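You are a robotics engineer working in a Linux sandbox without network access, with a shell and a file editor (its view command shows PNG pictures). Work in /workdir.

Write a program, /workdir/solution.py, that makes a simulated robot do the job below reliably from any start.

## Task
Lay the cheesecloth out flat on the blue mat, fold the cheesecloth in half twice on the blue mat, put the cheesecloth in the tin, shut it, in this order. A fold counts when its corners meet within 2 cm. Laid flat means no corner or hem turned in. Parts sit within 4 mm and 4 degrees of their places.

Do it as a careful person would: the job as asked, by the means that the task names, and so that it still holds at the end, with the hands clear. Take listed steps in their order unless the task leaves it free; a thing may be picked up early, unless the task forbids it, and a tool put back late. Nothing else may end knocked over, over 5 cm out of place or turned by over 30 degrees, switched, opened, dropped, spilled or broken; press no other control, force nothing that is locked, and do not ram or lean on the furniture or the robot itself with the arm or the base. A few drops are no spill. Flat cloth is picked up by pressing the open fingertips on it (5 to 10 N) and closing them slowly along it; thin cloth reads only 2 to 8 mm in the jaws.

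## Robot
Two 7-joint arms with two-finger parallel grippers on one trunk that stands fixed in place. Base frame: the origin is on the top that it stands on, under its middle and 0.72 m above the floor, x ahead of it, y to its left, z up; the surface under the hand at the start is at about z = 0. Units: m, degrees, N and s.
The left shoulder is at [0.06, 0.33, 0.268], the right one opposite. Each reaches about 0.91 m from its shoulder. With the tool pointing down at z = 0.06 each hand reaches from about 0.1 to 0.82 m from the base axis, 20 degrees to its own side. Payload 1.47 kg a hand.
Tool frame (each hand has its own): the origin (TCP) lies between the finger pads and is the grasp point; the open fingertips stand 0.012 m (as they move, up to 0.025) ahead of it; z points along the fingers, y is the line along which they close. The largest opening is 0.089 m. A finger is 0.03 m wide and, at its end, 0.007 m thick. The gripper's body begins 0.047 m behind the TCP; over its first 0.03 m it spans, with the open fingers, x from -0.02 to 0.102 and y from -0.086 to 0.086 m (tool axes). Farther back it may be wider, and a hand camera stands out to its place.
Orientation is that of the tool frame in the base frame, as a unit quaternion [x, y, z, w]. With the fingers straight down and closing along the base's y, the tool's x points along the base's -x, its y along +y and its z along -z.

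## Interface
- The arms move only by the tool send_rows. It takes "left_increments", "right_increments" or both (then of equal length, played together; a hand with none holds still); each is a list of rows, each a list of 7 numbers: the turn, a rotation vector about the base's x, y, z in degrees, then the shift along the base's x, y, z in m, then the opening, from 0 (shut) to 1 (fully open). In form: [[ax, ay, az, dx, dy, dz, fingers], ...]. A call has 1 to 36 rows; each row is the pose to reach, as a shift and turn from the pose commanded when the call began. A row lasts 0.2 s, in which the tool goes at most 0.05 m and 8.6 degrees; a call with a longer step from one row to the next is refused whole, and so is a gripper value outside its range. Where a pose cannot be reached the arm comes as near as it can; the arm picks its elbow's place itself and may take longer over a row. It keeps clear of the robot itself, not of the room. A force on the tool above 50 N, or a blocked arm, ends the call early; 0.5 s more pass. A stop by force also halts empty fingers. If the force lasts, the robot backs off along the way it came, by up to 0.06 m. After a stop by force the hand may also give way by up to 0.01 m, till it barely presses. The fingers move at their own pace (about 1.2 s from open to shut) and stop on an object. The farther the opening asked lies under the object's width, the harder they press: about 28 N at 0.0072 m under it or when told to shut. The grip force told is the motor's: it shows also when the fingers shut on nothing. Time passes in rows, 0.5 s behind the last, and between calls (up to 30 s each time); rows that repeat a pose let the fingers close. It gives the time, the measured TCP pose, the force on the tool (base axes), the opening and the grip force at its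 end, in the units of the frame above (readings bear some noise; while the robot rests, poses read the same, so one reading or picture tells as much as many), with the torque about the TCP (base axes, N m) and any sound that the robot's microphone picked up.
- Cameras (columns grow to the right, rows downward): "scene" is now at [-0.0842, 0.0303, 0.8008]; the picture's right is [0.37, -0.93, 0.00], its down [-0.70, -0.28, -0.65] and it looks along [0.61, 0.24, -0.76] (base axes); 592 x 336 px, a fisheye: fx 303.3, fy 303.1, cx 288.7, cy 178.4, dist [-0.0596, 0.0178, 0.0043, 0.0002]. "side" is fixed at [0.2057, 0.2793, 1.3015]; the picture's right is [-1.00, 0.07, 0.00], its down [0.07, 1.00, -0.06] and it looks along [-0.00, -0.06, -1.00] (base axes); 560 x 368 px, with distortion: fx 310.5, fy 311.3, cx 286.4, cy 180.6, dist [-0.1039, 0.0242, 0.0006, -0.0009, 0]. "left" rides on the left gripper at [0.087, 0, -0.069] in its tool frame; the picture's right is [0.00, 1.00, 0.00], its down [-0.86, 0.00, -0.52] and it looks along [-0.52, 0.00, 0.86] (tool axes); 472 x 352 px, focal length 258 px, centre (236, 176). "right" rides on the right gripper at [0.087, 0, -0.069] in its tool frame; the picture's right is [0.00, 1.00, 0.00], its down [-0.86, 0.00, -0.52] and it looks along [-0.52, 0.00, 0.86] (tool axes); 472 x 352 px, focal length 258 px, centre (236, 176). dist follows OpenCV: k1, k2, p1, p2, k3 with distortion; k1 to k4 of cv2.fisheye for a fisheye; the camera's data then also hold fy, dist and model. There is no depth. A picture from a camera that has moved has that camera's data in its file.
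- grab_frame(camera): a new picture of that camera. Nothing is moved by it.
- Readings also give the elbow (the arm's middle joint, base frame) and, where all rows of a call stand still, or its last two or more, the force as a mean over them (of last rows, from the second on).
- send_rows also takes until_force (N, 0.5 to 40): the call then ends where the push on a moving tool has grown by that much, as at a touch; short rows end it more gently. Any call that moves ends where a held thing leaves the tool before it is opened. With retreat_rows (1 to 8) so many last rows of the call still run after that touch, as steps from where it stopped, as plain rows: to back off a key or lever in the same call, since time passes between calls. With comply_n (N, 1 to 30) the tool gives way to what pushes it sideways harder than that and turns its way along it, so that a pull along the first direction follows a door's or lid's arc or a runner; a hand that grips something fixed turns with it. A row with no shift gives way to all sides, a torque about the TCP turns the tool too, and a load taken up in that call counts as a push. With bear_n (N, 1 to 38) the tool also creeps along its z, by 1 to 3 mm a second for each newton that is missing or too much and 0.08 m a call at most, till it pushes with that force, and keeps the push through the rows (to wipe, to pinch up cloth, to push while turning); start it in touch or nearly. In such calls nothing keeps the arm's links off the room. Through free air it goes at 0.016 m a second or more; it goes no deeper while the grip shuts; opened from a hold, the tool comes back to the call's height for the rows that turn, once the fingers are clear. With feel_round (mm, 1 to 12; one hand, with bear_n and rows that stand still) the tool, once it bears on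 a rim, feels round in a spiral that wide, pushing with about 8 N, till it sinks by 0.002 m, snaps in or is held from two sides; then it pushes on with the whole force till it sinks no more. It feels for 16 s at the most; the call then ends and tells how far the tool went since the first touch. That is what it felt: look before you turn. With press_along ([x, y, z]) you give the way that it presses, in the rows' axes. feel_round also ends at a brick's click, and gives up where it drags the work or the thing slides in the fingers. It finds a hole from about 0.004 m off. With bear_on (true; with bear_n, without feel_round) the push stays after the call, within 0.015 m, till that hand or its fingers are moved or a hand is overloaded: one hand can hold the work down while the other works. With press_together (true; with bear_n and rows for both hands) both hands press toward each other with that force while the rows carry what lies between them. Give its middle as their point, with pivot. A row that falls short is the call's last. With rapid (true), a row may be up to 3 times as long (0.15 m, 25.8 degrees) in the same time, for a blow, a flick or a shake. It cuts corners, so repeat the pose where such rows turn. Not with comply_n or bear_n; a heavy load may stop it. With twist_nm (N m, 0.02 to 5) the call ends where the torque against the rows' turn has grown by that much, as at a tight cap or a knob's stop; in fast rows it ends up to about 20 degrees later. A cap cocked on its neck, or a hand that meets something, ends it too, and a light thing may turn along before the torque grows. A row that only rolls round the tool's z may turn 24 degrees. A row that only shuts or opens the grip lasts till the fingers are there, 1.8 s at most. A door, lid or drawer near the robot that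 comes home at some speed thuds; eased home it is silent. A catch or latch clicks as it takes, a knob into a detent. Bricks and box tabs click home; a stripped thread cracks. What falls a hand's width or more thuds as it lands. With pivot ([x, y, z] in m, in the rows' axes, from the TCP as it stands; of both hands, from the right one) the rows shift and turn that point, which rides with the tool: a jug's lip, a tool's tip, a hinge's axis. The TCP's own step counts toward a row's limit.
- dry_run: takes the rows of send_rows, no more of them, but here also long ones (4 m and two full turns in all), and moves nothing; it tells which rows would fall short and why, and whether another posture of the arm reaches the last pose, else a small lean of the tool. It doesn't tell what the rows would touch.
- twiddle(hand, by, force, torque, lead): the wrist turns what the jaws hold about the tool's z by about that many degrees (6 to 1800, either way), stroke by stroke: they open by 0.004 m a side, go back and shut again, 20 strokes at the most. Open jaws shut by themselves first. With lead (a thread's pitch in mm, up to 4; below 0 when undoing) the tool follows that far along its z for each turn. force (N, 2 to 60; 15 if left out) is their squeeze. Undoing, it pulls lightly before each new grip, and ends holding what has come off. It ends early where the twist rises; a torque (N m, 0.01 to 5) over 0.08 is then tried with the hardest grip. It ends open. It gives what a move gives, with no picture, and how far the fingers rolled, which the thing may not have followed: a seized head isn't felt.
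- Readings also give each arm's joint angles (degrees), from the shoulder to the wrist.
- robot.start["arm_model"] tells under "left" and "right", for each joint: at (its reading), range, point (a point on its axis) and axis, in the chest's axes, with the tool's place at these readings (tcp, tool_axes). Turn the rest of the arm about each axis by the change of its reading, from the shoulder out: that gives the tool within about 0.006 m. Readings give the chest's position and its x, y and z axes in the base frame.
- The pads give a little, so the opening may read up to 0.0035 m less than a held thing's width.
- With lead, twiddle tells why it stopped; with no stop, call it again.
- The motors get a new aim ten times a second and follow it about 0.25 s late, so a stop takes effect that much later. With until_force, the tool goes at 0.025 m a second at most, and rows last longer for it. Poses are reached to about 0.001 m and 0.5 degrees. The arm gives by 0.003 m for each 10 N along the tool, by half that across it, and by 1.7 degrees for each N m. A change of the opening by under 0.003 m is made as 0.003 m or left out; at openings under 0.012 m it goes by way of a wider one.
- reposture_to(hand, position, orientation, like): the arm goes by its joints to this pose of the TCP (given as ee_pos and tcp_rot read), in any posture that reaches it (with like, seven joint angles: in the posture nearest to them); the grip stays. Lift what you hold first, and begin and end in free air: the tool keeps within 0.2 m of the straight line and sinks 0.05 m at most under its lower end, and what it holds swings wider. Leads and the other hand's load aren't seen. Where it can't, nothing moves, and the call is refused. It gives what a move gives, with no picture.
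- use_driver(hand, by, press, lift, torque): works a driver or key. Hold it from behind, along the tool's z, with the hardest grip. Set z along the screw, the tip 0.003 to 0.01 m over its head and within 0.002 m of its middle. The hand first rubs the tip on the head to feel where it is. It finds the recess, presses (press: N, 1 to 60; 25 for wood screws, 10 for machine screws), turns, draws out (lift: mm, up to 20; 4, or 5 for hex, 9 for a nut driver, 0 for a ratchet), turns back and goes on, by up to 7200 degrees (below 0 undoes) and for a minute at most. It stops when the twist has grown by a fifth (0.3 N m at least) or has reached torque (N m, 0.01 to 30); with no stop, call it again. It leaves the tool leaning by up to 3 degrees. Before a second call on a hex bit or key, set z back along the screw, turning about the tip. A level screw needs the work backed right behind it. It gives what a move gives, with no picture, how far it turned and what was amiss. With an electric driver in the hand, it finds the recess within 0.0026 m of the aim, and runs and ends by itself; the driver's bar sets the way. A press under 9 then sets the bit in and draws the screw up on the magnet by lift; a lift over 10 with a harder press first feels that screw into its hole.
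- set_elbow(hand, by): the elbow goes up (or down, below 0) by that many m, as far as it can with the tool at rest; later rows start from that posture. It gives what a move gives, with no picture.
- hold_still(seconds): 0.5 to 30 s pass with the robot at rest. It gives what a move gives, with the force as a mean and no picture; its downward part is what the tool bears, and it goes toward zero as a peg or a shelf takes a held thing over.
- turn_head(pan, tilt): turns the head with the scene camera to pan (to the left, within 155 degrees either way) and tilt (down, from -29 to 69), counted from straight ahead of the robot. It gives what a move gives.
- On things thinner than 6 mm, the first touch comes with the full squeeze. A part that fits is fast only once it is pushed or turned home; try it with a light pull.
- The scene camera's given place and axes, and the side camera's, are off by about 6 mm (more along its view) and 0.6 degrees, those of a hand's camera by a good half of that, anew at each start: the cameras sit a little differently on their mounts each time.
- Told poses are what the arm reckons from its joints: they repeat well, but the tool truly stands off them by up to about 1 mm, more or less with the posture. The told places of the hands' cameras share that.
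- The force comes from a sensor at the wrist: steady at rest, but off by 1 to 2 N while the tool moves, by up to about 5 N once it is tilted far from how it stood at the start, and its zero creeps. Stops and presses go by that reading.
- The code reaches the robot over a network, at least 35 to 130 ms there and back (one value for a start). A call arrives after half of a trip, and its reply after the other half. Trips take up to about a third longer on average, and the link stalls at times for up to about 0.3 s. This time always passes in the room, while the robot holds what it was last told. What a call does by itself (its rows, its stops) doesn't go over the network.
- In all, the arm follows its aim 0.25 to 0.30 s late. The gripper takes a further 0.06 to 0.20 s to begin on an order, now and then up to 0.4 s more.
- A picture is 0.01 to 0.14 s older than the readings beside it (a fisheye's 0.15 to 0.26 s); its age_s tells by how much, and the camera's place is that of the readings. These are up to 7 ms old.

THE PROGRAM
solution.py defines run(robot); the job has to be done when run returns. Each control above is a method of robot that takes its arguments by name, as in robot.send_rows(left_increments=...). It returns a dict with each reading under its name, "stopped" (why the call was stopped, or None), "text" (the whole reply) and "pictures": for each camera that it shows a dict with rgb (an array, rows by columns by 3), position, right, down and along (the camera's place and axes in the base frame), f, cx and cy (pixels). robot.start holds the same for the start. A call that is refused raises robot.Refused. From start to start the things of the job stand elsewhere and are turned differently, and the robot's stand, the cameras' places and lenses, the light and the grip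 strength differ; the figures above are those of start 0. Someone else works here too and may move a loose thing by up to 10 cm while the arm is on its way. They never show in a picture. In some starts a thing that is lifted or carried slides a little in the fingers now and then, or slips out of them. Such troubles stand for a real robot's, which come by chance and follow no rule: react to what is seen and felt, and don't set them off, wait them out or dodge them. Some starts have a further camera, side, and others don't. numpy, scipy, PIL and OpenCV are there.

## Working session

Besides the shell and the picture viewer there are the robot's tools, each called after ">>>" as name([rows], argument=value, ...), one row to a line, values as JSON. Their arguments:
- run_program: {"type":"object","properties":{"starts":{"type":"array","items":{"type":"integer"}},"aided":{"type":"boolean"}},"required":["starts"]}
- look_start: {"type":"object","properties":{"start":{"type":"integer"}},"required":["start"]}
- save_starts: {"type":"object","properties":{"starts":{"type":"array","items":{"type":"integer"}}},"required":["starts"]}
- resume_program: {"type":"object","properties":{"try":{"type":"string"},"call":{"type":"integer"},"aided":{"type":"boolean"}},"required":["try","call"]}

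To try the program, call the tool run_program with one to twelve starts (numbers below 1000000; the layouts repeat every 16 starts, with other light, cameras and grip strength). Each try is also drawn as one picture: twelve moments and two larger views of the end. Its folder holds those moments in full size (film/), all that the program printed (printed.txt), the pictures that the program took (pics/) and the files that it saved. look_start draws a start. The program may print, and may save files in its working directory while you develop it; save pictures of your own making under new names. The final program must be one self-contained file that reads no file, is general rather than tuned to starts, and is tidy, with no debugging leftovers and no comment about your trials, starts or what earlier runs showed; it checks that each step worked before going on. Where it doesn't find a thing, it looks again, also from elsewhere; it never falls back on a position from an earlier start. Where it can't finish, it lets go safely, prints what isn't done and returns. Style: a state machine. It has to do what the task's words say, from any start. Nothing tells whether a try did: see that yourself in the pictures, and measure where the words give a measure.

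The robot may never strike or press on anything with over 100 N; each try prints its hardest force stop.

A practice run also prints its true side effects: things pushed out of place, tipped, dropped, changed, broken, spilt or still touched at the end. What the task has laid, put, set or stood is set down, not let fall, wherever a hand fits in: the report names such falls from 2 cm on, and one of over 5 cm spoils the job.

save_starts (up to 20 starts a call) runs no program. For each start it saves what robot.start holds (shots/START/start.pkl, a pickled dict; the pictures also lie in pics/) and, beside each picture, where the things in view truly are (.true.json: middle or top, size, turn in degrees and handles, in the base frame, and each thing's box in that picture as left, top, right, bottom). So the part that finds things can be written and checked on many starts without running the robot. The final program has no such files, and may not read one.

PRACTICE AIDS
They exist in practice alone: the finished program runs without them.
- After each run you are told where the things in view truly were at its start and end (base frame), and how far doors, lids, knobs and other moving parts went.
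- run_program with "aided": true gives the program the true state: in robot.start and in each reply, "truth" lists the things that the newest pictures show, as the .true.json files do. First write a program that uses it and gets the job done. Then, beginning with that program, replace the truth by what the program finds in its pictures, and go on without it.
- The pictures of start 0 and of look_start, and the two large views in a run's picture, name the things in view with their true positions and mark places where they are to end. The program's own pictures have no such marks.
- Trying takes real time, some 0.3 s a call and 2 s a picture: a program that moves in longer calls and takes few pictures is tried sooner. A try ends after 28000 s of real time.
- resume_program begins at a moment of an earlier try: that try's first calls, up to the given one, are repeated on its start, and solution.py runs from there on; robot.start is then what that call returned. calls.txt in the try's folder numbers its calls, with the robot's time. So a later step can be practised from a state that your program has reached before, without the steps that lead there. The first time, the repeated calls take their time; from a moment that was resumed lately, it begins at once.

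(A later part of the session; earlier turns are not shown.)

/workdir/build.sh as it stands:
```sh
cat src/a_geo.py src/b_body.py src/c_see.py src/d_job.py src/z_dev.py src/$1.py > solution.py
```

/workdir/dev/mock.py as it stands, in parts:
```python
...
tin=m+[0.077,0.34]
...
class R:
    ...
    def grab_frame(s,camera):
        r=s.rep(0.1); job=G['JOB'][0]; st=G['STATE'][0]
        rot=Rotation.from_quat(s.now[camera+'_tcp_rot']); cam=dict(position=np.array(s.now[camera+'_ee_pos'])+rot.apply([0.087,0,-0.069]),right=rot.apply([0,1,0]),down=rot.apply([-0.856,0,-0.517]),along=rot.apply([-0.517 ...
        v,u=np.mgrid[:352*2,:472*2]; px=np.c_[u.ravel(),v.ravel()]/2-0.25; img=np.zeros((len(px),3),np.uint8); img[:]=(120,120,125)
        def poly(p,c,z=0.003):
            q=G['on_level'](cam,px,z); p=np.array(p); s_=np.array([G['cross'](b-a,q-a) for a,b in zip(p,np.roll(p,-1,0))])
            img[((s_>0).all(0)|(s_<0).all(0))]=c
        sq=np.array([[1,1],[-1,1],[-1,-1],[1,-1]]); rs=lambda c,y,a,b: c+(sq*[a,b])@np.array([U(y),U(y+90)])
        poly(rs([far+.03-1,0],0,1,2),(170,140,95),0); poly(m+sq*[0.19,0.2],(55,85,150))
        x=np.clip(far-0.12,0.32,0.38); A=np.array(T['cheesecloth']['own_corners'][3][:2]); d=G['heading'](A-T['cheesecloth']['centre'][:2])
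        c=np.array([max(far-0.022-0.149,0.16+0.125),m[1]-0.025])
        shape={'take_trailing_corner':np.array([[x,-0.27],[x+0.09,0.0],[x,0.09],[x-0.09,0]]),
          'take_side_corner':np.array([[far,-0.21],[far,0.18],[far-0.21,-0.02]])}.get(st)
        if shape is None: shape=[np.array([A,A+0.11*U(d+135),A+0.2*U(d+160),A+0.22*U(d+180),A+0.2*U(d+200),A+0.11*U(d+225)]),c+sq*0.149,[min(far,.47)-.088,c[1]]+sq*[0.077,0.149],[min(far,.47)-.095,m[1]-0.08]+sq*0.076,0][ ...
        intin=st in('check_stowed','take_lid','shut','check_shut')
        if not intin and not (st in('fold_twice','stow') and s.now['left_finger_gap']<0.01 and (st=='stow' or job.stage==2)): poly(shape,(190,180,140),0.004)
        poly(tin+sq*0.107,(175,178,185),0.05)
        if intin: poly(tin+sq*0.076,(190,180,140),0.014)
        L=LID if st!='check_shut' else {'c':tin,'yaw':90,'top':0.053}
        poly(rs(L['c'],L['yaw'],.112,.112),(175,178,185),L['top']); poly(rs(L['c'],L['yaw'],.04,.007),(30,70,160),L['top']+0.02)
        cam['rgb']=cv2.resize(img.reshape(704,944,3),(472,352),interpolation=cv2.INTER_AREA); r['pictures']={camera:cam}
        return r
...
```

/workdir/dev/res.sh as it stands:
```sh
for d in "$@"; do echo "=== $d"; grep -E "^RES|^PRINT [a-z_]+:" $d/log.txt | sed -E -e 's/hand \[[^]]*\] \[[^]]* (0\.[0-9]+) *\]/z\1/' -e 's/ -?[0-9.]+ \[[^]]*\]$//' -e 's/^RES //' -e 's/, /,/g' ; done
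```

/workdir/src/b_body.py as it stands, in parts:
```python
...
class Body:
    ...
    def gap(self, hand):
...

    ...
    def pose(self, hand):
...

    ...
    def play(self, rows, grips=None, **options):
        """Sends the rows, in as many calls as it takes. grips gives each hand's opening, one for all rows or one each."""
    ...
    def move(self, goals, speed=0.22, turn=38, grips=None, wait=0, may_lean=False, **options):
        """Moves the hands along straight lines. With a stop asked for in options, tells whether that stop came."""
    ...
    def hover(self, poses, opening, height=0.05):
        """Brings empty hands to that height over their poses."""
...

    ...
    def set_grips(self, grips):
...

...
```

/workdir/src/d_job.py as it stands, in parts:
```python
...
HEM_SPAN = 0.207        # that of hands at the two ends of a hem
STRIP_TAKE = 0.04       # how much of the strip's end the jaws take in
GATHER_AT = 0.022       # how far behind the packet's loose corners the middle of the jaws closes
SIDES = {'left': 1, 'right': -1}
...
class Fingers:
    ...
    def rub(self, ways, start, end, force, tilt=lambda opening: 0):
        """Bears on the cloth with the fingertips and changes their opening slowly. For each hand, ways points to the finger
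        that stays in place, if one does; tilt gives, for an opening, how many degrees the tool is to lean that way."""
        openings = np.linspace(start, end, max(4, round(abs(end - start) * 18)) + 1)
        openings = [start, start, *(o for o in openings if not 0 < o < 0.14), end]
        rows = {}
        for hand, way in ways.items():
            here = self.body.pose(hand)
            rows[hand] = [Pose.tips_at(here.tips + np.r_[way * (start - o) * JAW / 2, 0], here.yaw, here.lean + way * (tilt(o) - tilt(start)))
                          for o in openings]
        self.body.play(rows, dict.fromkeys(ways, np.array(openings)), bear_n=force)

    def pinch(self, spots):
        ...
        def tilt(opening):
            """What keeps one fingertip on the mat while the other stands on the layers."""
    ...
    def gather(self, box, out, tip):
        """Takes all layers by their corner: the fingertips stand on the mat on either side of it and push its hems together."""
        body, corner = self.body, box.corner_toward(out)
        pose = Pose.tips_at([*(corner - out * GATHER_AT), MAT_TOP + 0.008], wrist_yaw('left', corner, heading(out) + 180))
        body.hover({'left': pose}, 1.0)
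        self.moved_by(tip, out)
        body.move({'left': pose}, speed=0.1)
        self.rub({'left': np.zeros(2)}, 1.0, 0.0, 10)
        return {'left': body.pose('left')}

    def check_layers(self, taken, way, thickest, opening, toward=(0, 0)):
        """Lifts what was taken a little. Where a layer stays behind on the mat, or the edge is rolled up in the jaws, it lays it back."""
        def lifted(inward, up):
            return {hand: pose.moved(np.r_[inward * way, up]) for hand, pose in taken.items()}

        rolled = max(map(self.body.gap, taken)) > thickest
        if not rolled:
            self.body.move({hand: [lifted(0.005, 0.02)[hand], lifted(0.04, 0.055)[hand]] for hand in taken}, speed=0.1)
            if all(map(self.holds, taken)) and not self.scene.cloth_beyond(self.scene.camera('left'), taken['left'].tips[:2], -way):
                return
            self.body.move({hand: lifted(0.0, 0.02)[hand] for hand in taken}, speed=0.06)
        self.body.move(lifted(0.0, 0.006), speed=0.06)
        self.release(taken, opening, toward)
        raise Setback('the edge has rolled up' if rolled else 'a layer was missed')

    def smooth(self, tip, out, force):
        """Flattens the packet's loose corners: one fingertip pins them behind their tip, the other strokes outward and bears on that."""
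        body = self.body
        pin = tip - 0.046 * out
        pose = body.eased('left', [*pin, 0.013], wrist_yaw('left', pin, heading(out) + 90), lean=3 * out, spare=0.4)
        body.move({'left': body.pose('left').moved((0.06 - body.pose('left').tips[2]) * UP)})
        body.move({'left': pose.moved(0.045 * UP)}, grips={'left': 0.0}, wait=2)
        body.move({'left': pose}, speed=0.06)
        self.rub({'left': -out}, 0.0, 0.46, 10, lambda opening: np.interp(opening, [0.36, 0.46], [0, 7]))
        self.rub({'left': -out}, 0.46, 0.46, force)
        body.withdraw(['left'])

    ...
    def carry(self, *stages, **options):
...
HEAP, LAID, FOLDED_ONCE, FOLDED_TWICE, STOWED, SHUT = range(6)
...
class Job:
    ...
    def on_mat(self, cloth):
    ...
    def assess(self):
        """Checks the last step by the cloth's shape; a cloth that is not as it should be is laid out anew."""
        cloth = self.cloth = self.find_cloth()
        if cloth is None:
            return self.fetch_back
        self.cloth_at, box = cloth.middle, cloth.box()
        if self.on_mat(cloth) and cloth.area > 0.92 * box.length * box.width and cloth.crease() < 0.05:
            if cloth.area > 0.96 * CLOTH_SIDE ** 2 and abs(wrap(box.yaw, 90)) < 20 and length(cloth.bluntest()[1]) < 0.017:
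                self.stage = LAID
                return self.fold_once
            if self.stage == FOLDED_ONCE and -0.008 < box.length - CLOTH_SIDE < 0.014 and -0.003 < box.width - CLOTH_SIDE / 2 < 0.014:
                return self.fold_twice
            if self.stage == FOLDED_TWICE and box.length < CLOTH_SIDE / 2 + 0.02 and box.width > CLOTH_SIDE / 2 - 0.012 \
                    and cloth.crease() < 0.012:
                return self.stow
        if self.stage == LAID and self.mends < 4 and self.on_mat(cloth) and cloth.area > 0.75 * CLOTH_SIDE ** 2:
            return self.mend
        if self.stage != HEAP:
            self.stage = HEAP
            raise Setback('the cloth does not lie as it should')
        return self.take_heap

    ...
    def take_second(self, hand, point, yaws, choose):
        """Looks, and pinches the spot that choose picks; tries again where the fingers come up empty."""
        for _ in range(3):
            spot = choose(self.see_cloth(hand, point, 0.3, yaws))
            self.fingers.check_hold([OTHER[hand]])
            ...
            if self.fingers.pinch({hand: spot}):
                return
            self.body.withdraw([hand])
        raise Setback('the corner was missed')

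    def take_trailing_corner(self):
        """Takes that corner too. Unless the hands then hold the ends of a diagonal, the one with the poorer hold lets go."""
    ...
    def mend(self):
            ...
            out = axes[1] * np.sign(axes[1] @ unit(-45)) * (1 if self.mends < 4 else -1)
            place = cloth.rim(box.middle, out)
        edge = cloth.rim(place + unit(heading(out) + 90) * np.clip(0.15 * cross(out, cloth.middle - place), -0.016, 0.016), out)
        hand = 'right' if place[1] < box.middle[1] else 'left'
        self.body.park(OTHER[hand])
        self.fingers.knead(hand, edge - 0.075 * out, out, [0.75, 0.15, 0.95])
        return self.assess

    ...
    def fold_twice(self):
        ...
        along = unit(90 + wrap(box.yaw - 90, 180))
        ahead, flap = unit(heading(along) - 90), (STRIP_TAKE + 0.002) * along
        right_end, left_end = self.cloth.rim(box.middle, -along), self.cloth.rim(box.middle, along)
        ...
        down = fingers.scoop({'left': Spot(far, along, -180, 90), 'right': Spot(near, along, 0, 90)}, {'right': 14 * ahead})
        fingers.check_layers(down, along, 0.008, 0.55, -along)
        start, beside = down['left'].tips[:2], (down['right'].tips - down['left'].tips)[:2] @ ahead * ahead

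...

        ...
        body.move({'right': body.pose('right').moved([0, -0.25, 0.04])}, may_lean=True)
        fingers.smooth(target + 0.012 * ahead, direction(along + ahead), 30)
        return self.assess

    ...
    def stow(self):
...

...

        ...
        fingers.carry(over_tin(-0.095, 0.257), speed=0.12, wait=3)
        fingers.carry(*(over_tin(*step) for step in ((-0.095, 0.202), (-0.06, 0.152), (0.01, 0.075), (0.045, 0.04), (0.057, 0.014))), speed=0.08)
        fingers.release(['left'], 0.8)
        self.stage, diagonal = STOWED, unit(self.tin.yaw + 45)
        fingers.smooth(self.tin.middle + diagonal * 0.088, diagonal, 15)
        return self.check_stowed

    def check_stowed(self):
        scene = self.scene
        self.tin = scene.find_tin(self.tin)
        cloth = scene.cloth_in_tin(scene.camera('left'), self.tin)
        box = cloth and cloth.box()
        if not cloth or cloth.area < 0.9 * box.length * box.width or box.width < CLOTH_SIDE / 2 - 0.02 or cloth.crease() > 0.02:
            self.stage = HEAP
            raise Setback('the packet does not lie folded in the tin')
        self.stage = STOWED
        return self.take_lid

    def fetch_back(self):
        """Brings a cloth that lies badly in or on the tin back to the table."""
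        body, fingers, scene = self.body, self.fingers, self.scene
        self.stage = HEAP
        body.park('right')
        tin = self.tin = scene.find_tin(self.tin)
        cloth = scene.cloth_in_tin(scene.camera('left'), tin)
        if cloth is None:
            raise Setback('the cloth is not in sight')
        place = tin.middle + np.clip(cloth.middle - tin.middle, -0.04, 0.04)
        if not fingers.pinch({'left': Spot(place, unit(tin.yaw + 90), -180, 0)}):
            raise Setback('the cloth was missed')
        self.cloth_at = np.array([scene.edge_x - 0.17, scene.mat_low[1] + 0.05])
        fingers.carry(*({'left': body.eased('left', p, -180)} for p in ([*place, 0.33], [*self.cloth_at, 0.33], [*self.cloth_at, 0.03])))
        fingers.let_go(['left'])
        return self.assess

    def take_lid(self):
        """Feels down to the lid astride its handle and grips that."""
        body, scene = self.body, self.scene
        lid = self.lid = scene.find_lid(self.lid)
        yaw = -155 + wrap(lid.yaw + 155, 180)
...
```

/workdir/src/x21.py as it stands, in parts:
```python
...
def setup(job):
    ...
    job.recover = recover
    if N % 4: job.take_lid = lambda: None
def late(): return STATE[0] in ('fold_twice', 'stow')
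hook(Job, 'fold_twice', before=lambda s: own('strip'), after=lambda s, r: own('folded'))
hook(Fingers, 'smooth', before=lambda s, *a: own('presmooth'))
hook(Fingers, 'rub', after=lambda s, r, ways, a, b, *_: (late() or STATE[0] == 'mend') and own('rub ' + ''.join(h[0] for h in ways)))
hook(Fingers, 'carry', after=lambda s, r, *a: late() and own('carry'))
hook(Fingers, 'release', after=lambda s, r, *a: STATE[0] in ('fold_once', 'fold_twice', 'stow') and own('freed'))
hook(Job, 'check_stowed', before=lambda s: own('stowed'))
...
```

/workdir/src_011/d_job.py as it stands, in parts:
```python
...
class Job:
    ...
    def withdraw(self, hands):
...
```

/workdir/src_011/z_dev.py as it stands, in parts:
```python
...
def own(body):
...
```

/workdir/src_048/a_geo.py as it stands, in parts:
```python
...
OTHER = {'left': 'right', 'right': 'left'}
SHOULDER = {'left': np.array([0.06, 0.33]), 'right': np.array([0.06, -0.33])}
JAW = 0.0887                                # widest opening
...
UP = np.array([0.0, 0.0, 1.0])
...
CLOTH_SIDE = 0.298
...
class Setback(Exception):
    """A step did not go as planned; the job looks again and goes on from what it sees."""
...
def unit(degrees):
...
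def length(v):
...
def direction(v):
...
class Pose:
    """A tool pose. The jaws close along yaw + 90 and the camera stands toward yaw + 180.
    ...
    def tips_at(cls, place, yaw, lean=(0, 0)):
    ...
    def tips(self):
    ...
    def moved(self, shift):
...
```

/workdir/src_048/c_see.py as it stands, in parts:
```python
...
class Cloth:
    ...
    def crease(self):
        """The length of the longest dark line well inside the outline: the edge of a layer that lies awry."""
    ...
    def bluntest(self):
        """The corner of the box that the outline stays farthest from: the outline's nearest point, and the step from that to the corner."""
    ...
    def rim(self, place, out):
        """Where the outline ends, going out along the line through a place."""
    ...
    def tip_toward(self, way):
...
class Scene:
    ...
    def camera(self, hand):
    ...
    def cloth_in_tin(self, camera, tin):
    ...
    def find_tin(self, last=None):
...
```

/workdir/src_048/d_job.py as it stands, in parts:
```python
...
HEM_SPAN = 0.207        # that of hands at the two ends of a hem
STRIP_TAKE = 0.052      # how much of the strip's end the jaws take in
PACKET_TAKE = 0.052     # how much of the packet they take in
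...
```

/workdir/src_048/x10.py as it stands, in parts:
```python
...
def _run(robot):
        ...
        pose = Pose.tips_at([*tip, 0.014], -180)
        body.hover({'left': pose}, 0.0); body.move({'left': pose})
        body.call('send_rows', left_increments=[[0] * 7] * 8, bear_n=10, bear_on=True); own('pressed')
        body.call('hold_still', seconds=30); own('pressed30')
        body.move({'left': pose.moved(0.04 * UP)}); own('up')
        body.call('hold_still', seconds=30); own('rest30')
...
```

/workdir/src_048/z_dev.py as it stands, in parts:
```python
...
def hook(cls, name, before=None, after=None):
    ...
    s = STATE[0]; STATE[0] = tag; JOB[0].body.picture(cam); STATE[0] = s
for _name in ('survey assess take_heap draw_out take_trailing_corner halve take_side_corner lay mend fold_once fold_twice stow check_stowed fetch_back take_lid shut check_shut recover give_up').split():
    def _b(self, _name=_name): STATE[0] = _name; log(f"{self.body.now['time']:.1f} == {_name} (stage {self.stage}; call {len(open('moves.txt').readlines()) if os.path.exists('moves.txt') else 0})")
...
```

View /workdir/pics/m.png

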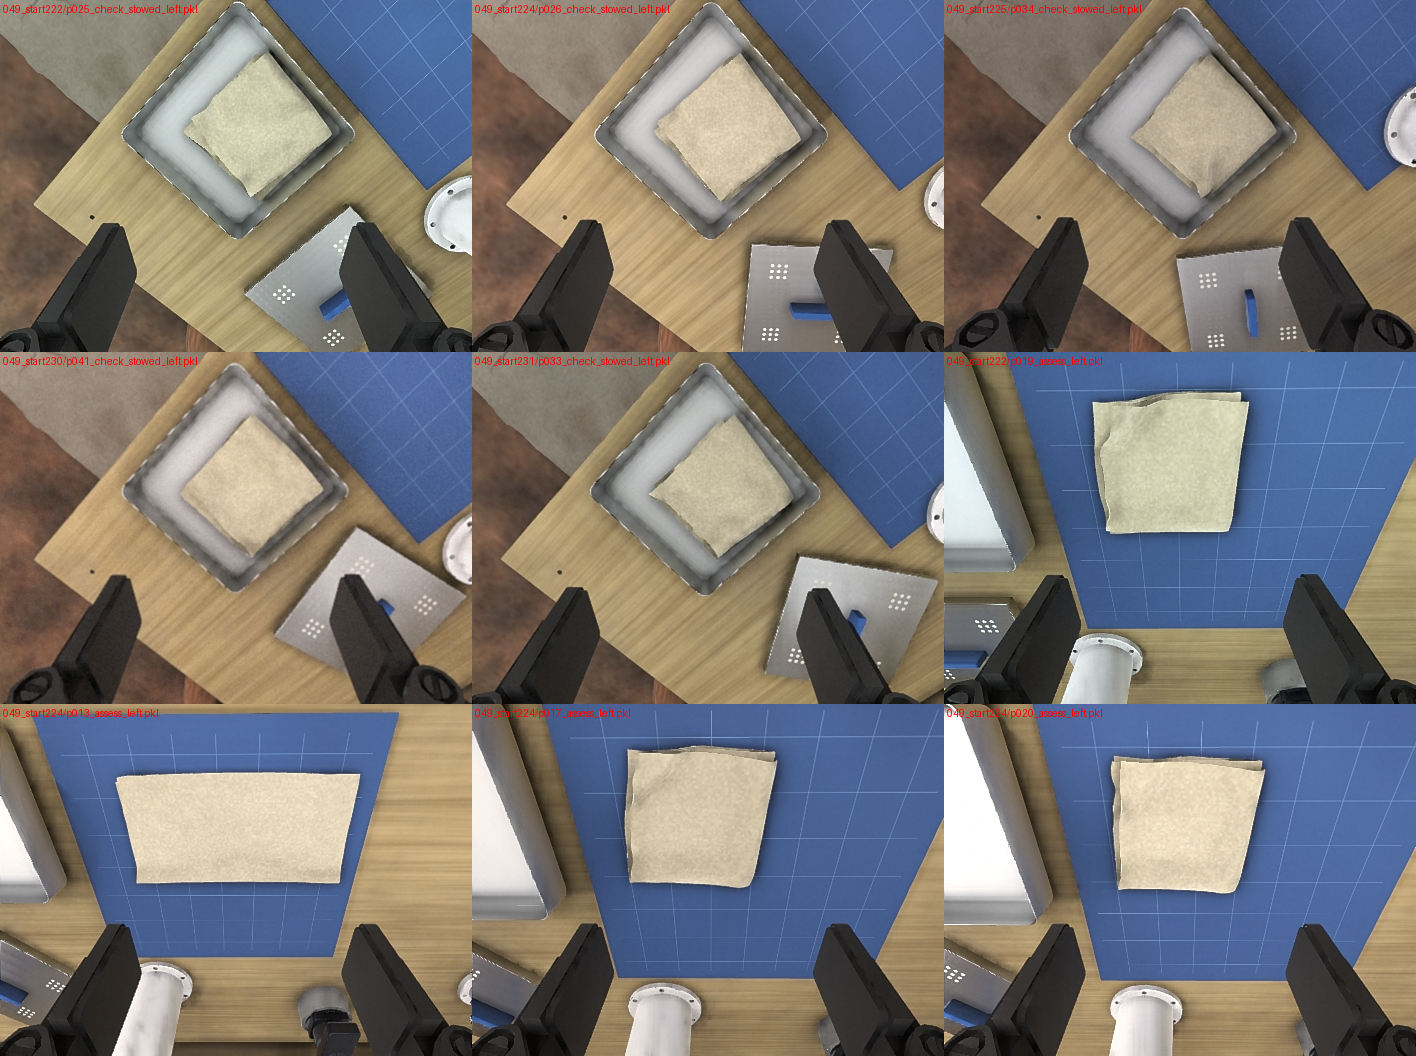

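```bash
cd /workdir; cp -r src src_049; python3 - <<'EOF'
p='/workdir/src/d_job.py'; s=open(p).read()
def rep(a,b,n=1):
    global s
    assert s.count(a)==n,(a,s.count(a)); s=s.replace(a,b)
rep("STRIP_TAKE = 0.04       # how much","STRIP_TAKE = 0.052      # how much")
rep("(STRIP_TAKE + 0.002) * along","(STRIP_TAKE - 0.003) * along")
rep('''        openings = np.linspace(start, end, max(4, round(abs(end - start) * 18)) + 1)
        openings = [start, start, *(o for o in openings if not 0 < o < 0.14), end]
        rows = {}
        for hand, way in ways.items():
            here = self.body.pose(hand)
            rows[hand] = [Pose.tips_at(here.tips + np.r_[way * (start - o) * JAW / 2, 0], here.yaw, here.lean + way * (tilt(o) - tilt(start)))
                          for o in openings]
        self.body.play(rows, dict.fromkeys(ways, np.array(openings)), bear_n=force)
''','''        for _ in range(5):
            openings = np.linspace(start, end, max(4, round(abs(end - start) * 18)) + 1)
            openings = [start, start, *(o for o in openings if not 0 < o < 0.14), end]
            rows = {}
            for hand, way in ways.items():
                here = self.body.pose(hand)
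                rows[hand] = [Pose.tips_at(here.tips + np.r_[way * (start - o) * JAW / 2, 0], here.yaw,
                                           here.lean + way * (tilt(o) - tilt(start))) for o in openings]
            stopped = self.body.play(rows, dict.fromkeys(ways, np.array(openings)), bear_n=force)['stopped']
            start = min(1.0, max(map(self.body.gap, ways)) / JAW)
            if not (stopped and 'left the tool' in stopped and abs(start - end) > 0.14):    # a finger has only slid off a hem
                return
''')
rep("        body.move({'left': pose}, speed=0.1)\n        self.rub({'left': np.zeros(2)}, 1.0, 0.0, 10)","        body.move({'left': pose.moved(-0.007 * UP)}, speed=0.1)\n        self.rub({'left': np.zeros(2)}, 1.0, 0.0, 10)")
rep("rolled = max(map(self.body.gap, taken)) > thickest","rolled = self.body.gap('left') > thickest")
rep("fingers.check_layers(down, along, 0.008, 0.55, -along)","fingers.check_layers(down, along, 0.009, 0.68, -along)")
rep('''    def smooth(self, tip, out, force):
        """Flattens the packet's loose corners: one fingertip pins them behind their tip, the other strokes outward and bears on that."""''','''    def smooth(self, tip, out):
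        """Flattens the packet's loose corners: one fingertip pins them behind their tip, the other strokes outward over that."""''')
rep('''        body.move({'left': body.pose('left').moved((0.06 - body.pose('left').tips[2]) * UP)})
        body.move({'left': pose.moved(0.045 * UP)}, grips={'left': 0.0}, wait=2)
        body.move({'left': pose}, speed=0.06)
''','''        body.hover({'left': pose}, 0.0)
        body.set_grips({'left': 0.0})
        body.move({'left': pose}, speed=0.06)
''')
rep("        self.rub({'left': -out}, 0.46, 0.46, force)\n","")
rep("fingers.smooth(target + 0.012 * ahead, direction(along + ahead), 30)","fingers.smooth(target + 0.012 * ahead, direction(along + ahead))")
rep('''        if self.on_mat(cloth) and cloth.area > 0.92 * box.length * box.width and cloth.crease() < 0.05:
            if cloth.area > 0.96''','''        fill, lack = cloth.area / box.length / box.width, length(cloth.bluntest()[1])
        if self.on_mat(cloth) and fill > 0.9 and cloth.crease() < 0.05:
            if cloth.area > 0.96''')
rep("and length(cloth.bluntest()[1]) < 0.017:","and lack < 0.017:")
rep('''box.length < CLOTH_SIDE / 2 + 0.02 and box.width > CLOTH_SIDE / 2 - 0.012 \\
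                    and cloth.crease() < 0.012:''','''box.length < CLOTH_SIDE / 2 + 0.026 and box.width > CLOTH_SIDE / 2 - 0.012 \\
                    and cloth.crease() < 0.03:''')
rep("self.on_mat(cloth) and cloth.area > 0.75 * CLOTH_SIDE ** 2:","self.on_mat(cloth) and cloth.area > 0.9 * CLOTH_SIDE ** 2 and lack < 0.033:")
rep('''            place = cloth.rim(box.middle, out)
''','''            place = cloth.rim(box.middle, out)
        elif length(place - SHOULDER['left']) < 0.17:
            out = max(axes, key=lambda axis: abs(axis[1]))
            out = out * np.sign(out[1])
''')
rep('''            self.body.withdraw([hand])
        raise Setback('the corner was missed')''','''            self.body.withdraw([hand])
            holding = self.body.pose(OTHER[hand])
            self.fingers.carry({OTHER[hand]: holding.moved([0, 0.045 * SIDES[OTHER[hand]], 0])})
        raise Setback('the corner was missed')''')
rep('''        """Looks, and pinches the spot that choose picks; tries again where the fingers come up empty."""''','''        """Looks, and pinches the spot that choose picks. Where the fingers come up empty, as at the mat's rim,
        the other hand draws the cloth a little farther."""''')
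rep("(0.01, 0.075), (0.045, 0.04), (0.057, 0.014))","(0.018, 0.075), (0.06, 0.04), (0.074, 0.014))")
rep('''        self.stage, diagonal = STOWED, unit(self.tin.yaw + 45)
        fingers.smooth(self.tin.middle + diagonal * 0.088, diagonal, 15)
        return self.check_stowed

    def check_stowed(self):
        scene = self.scene
        self.tin = scene.find_tin(self.tin)
        cloth = scene.cloth_in_tin(scene.camera('left'), self.tin)
        box = cloth and cloth.box()
        if not cloth or cloth.area < 0.9 * box.length * box.width or box.width < CLOTH_SIDE / 2 - 0.02 or cloth.crease() > 0.02:
            self.stage = HEAP
            raise Setback('the packet does not lie folded in the tin')
        self.stage = STOWED
        return self.take_lid
''','''        self.stage = STOWED
        body.withdraw(['left'])
        return self.settle

    def see_stowed(self):
        scene = self.scene
        self.tin = scene.find_tin(self.tin)
        cloth = scene.cloth_in_tin(scene.camera('left'), self.tin)
        box = cloth and cloth.box()
        if not cloth or cloth.area < 0.88 * box.length * box.width or box.width < CLOTH_SIDE / 2 - 0.02 or cloth.crease() > 0.035:
            self.stage = HEAP
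            raise Setback('the packet does not lie folded in the tin')
        return cloth

    def settle(self):
        """Strokes out the pleat that the grip has left in the packet's corner."""
        cloth, diagonal = self.see_stowed(), unit(self.tin.yaw + 45)
        self.fingers.smooth(cloth.tip_toward(diagonal), diagonal)
        return self.check_stowed

    def check_stowed(self):
        self.see_stowed()
        return self.take_lid
''')
open(p,'w').write(s)
p='/workdir/src/z_dev.py'; s=open(p).read()
rep("stow check_stowed","stow settle check_stowed")
open(p,'w').write(s)
p='/workdir/src/x21.py'; s=open(p).read()
rep("('fold_twice', 'stow')\nhook(Job, 'fold_twice'","('fold_twice', 'stow', 'settle')\nhook(Job, 'fold_twice'")
rep("hook(Fingers, 'carry', after=lambda s, r, *a: late() and own('carry'))\n","")
rep("if N % 4: job.take_lid = lambda: None","if N % 6: job.take_lid = lambda: None")
open(p,'w').write(s)
EOF
sh build.sh x21; python3 dev/mock.py 5 2>&1 | tail -5; python3 dev/mock.py 12 2>&1 | tail -3; grep -n "openings\b" src/d_job.py | tail -4; grep -n "STRIP_TAKE\|openings = \|0.45" src_042/d_job.py | sed -n 1,30p
```

```text
settle: the packet does not lie folded in the tin
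settle: the packet does not lie folded in the tin
settle: the packet does not lie folded in the tin
Not done: lay the cloth out flat, fold it once, fold it again, put it in the tin, shut the tin
['give_up'] 154
settle: the packet does not lie folded in the tin
Not done: lay the cloth out flat, fold it once, fold it again, put it in the tin, shut the tin
['give_up'] 149
158:        """Pins the cloth with one fingertip; the other rubs out from there, back, and out again, to these openings."""
164:        for start, end in zip([0.0, *openings], openings):
527:        landing, openings = target - flap, np.array([0.12, 0.24, 0.36, 0.45, 0.45])
529:        body.play({h: [at(landing, 0.014, 9 * o, 15 + 11 * o, o)[h] for o in openings] for h in HANDS}, dict.fromkeys(HANDS, openings))
5:PINCH = 0.45            # the opening from which flat cloth is pinched up
10:STRIP_TAKE = 0.04       # how much of the strip's end the jaws take in ...
71:        openings = np.linspace(start, end, max(4, round(abs(end - start) * 18)) + 1)
72:        openings = [start, start, *(o for o in openings if not 0 < o < 0.14), end]
130:        self.release(scooped, 0.45, -way)
440:        out = direction(sum(axis * np.sign(axis @ lack) for axis in axes if abs(axis @ lack) > 0.45 * length(lack)))
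485:        down = fingers.scoop({'left': Spot(far, along, -180, 90), 'right': Spot(near + RIGHT_IN * along, along, 0, 90)}, 2, STRIP_TAKE,
507:        landing = target + [0, STRIP_TAKE + 0.003]
509:        fingers.release(['left'], 0.45, unit(-90))
583:        body.hover({'left': pose}, 0.45, 0.06)
593:            body.set_grips({'left': 0.45})
621:        self.body.set_grips({'left': 0.45})
681:                body.set_grips({hand: 0.45})
```

```bash
cd /workdir; sed -i "s/intin=st in('check_stowed'/intin=st in('settle','check_stowed'/" dev/mock.py; python3 dev/mock.py 5 2>&1 | tail -3;  python3 dev/mock.py 12 2>&1 | tail -3; awk '/def fold_twice/,/# ---- the tin/' runs/043_start208/solution.py; awk '/def scoop/,/def knead/' runs/043_start208/solution.py | head -70; tail -22 runs/043_start208/solution.py
```

```text
['check_stowed'] 11
The cloth lies folded in the shut tin.
['check_shut'] 13
    def fold_twice(self):
        """Turns the strip's right end over onto its left end, the left hand at its far corner and the right hand at its near one.
        The hands lean apart, which keeps the arms clear of each other."""
        body, fingers, scene, box = self.body, self.fingers, self.scene, self.cloth.box()
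        along = unit(90 + wrap(box.yaw - 90, 180))
        ahead, askew, onward = (unit(heading(along) + turn) for turn in (-90, STRIP_SKEW, -STRIP_SKEW))
        right_end, left_end = self.cloth.rim(box.middle, -along), self.cloth.rim(box.middle, along)
        far, near = self.cloth.by_corner(right_end, -along, ahead, FAR_IN), self.cloth.by_corner(right_end, -along, -ahead, NEAR_IN)
        target = self.cloth.by_corner(left_end, along, ahead, FAR_IN - 0.005)
        body.go('left', body.eased('left', [*(far + 0.2 * along), 0.1], -180))
        down = fingers.scoop({'left': Spot(far, askew, -180, 90), 'right': Spot(near, along, 0, 90)}, 2, STRIP_TAKE, {'right': 14 * ahead})
        fingers.check_layers(down, along, 0.008)
        start, beside = down['left'].tips[:2], ((down['right'].tips - down['left'].tips)[:2] @ ahead + 0.0003 * STRIP_SKEW) * ahead

        def at(place, z, left_pitch, right_pitch, opening=0.0):
            """Both hands, with the left one's right fingertip at the place."""
            poses = {'left': Pose.tips_at([*place, z], down['left'].yaw - 2 * STRIP_SKEW, left_pitch * onward - 4 * ahead),
                     'right': Pose.tips_at([*(place + beside), z + 0.005], down['right'].yaw, right_pitch * along + 13 * ahead)}
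            return {h: pose.moved(pose.rot.apply([0, -SIDES[h] * opening * JAW / 2, 0])) for h, pose in poses.items()}

        self.stage, self.cloth_at, self.loose_end = FOLDED_TWICE, target - 0.075 * along - 0.06 * ahead, target
        landing = target - FLAP * onward
        fingers.carry(at((start + landing) / 2, 0.085, -10, 8), at(landing - 0.05 * along, 0.07, -12, 12), speed=0.1)
        cloth = scene.cloth('left', scene.camera('left'))
        with suppress(Setback):
            seen = cloth.by_corner(target, along, ahead, FAR_IN - 0.005) if cloth else target
            target = seen if length(seen - target) < 0.02 else target
        landing, openings = target - FLAP * onward, np.array([0.12, 0.24, 0.36, 0.45, 0.45])
        fingers.carry(at(landing - 0.01 * along, 0.04, -8, 14), at(landing, 0.014, 0, 15), speed=0.08, wait=1)
        body.play({h: [at(landing, 0.014, 9 * o, 15 + 11 * o, o)[h] for o in openings] for h in HANDS}, dict.fromkeys(HANDS, openings))
        body.move(at(target + 0.012 * onward, 0.012, 4, 22, 0.45), speed=0.04)
        body.move(at(target + 0.006 * onward, 0.06, 0, 22, 0.45))
        body.move({'right': body.pose('right').moved([0, -0.25, 0.04])}, may_lean=True)
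        return self.assess

    # ---- the tin
    def scoop(self, spots, layers, take, leans=None):
        """Takes all layers by their edge: one fingertip pins them, the other slides along the mat and pushes the edge up to it.
        The spots lie on that edge; the left hand's camera checks them once more. Gives the hands' poses."""
        body, scene, wide = self.body, self.scene, (take + 0.006) / JAW

        def tilt(opening):
            """What keeps one fingertip on the mat while the other stands on the layers."""
            return math.degrees(math.atan2(0.0011 * layers, max(opening * JAW, 0.008) + 0.005))

        def astride(hand, edge):
            spot = spots[hand]
            yaw, lean = self.jaw_yaw(hand, edge, spot.way, spot.suits), tilt(wide) * spot.way + (leans or {}).get(hand, 0)
            return self.on_edge(Pose.tips_at([*(edge + spot.way * (take - wide * JAW / 2)), MAT_TOP + 0.007], yaw, lean))

        body.hover({hand: astride(hand, spot.place) for hand, spot in spots.items()}, wide)
        cloth, first = scene.cloth('left', scene.camera('left')), spots['left']
        shift = cloth and cloth.rim(first.place, -first.way) - first.place
        if cloth is None or length(shift) > 0.012:
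            raise Setback('the cloth is not where it was')
        poses = {hand: astride(hand, spot.place + shift) for hand, spot in spots.items()}
        body.move({hand: [pose.moved(0.03 * UP), pose] for hand, pose in poses.items()}, speed=0.1)
        self.rub({hand: spot.way for hand, spot in spots.items()}, wide, 0.0, 14, tilt)
        return {hand: body.pose(hand) for hand in spots}

    def check_layers(self, scooped, way, thickest):
        """Lifts a scooped edge a little. Where a layer stays behind on the mat, or the edge is rolled up in the jaws, it lays it back."""
        def lifted(inward, up):
            return {hand: pose.moved(np.r_[inward * way, up]) for hand, pose in scooped.items()}

        rolled = max(map(self.body.gap, scooped)) > thickest
        if not rolled:
            self.body.move({hand: [lifted(0.005, 0.02)[hand], lifted(0.04, 0.055)[hand]] for hand in scooped}, speed=0.1)
            if all(map(self.holds, scooped)) and not self.scene.cloth_beyond(self.scene.camera('left'), scooped['left'].tips[:2], -way):
                return
            self.body.move({hand: lifted(0.0, 0.02)[hand] for hand in scooped}, speed=0.06)
        self.body.move(lifted(0.0, 0.006), speed=0.06)
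        self.release(scooped, 0.55, -way)
        raise Setback('the edge has rolled up' if rolled else 'a layer was missed')

    def smooth(self, hand, pose, out):
        """Flattens a curled corner: one fingertip pins the cloth at the pose, the other strokes outward and bears on the tips."""
        body = self.body
        body.move({hand: body.pose(hand).moved(0.04 * UP)})
        body.move({hand: pose.moved(0.04 * UP)}, grips={hand: 0.0}, wait=2)
        body.move({hand: pose}, speed=0.05)
        self.rub({hand: -out}, 0.0, 0.6, 10, lambda opening: np.interp(opening, [0.5, 0.6], [0, 6]))
        body.withdraw([hand])

    def knead(self, hand, pin, out, layers, openings):
def run(robot):
    try: _run(robot)
    except Exception: log(traceback.format_exc()); print(traceback.format_exc()[-400:])
    print(STATE, round(time.time() - T0))
exec(open('/workdir/src/z_exp.py').read())
N = start_no()
BY_EDGE = bool(N % 2)
STRIP_TAKE, STRIP_SKEW, FAR_IN, NEAR_IN = ((0.052, 0, 0.017, 0.012), (0.052, 12, 0.014, 0.02), (0.04, 12, 0.014, 0.02))[N % 3]
def setup(job):
    log('RES', 'edge', BY_EDGE, STRIP_TAKE, STRIP_SKEW, FAR_IN, NEAR_IN)
    rec = job.recover
    def recover():
        return None if time.time() - T0 > 1200 else rec()
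    job.recover = recover
    if N % 4: job.take_lid = lambda: None
def late(): return STATE[0] in ('fold_twice', 'stow')
hook(Job, 'fold_twice', before=lambda s: own('strip'), after=lambda s, r: own('folded'))
hook(Fingers, 'rub', after=lambda s, r, ways, a, b, *_: (late() or STATE[0] == 'mend') and own('rub ' + ''.join(h[0] for h in ways)))
hook(Fingers, 'carry', after=lambda s, r, *a: late() and own('carry'))
hook(Fingers, 'release', after=lambda s, r, *a: STATE[0] in ('fold_once', 'fold_twice', 'stow') and own('freed'))
hook(Job, 'check_stowed', before=lambda s: own('stowed'))
hook(Cloth, 'crease', after=lambda s, r: log(f'     crease {r:.3f} blunt {length(s.bluntest()[1]):.3f}'))
```

```bash
cd /workdir; sh dev/res.sh runs/043_start210 runs/043_start213 runs/043_start216 runs/043_start219 | grep -E "===|strip|folded" | cut -c1-120; sh build.sh x21
```

```text
=== runs/043_start210
strip z0.004 [[5,-4,2],[5,-299,1],[-3,-299,0]] 2D 299 3D 299 g 0.0888 0.0888
folded z0.004 [[4,-1,2],[8,8,15],[1,-4,16]] 2D 14 3D 19 g 0.04 0.04
=== runs/043_start213
strip z0.004 [[3,-3,17],[3,-294,8],[1,-299,0]] 2D 299 3D 299 g 0.0888 0.0888
folded z0.004 [[5,0,1],[6,26,5],[8,8,15]] 2D 27 3D 27 g 0.0396 0.0404
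strip z0.006 [[-5,-4,-2],[-8,295,-2],[0,291,10]] 2D 299 3D 299 g 0.0888 0.0888
=== runs/043_start216
strip z0.004 [[2,1,6],[6,-296,5],[1,-297,0]] 2D 298 3D 298 g 0.0889 0.0889
folded z0.004 [[3,0,2],[7,18,9],[3,3,17]] 2D 19 3D 21 g 0.0398 0.0406
=== runs/043_start219
strip z0.005 [[3,-298,-1],[9,-295,8],[6,-5,-1]] 2D 298 3D 298 g 0.0888 0.0888
folded z0.004 [[7,2,16],[16,16,6],[8,-4,0]] 2D 23 3D 23 g 0.0396 0.04
```

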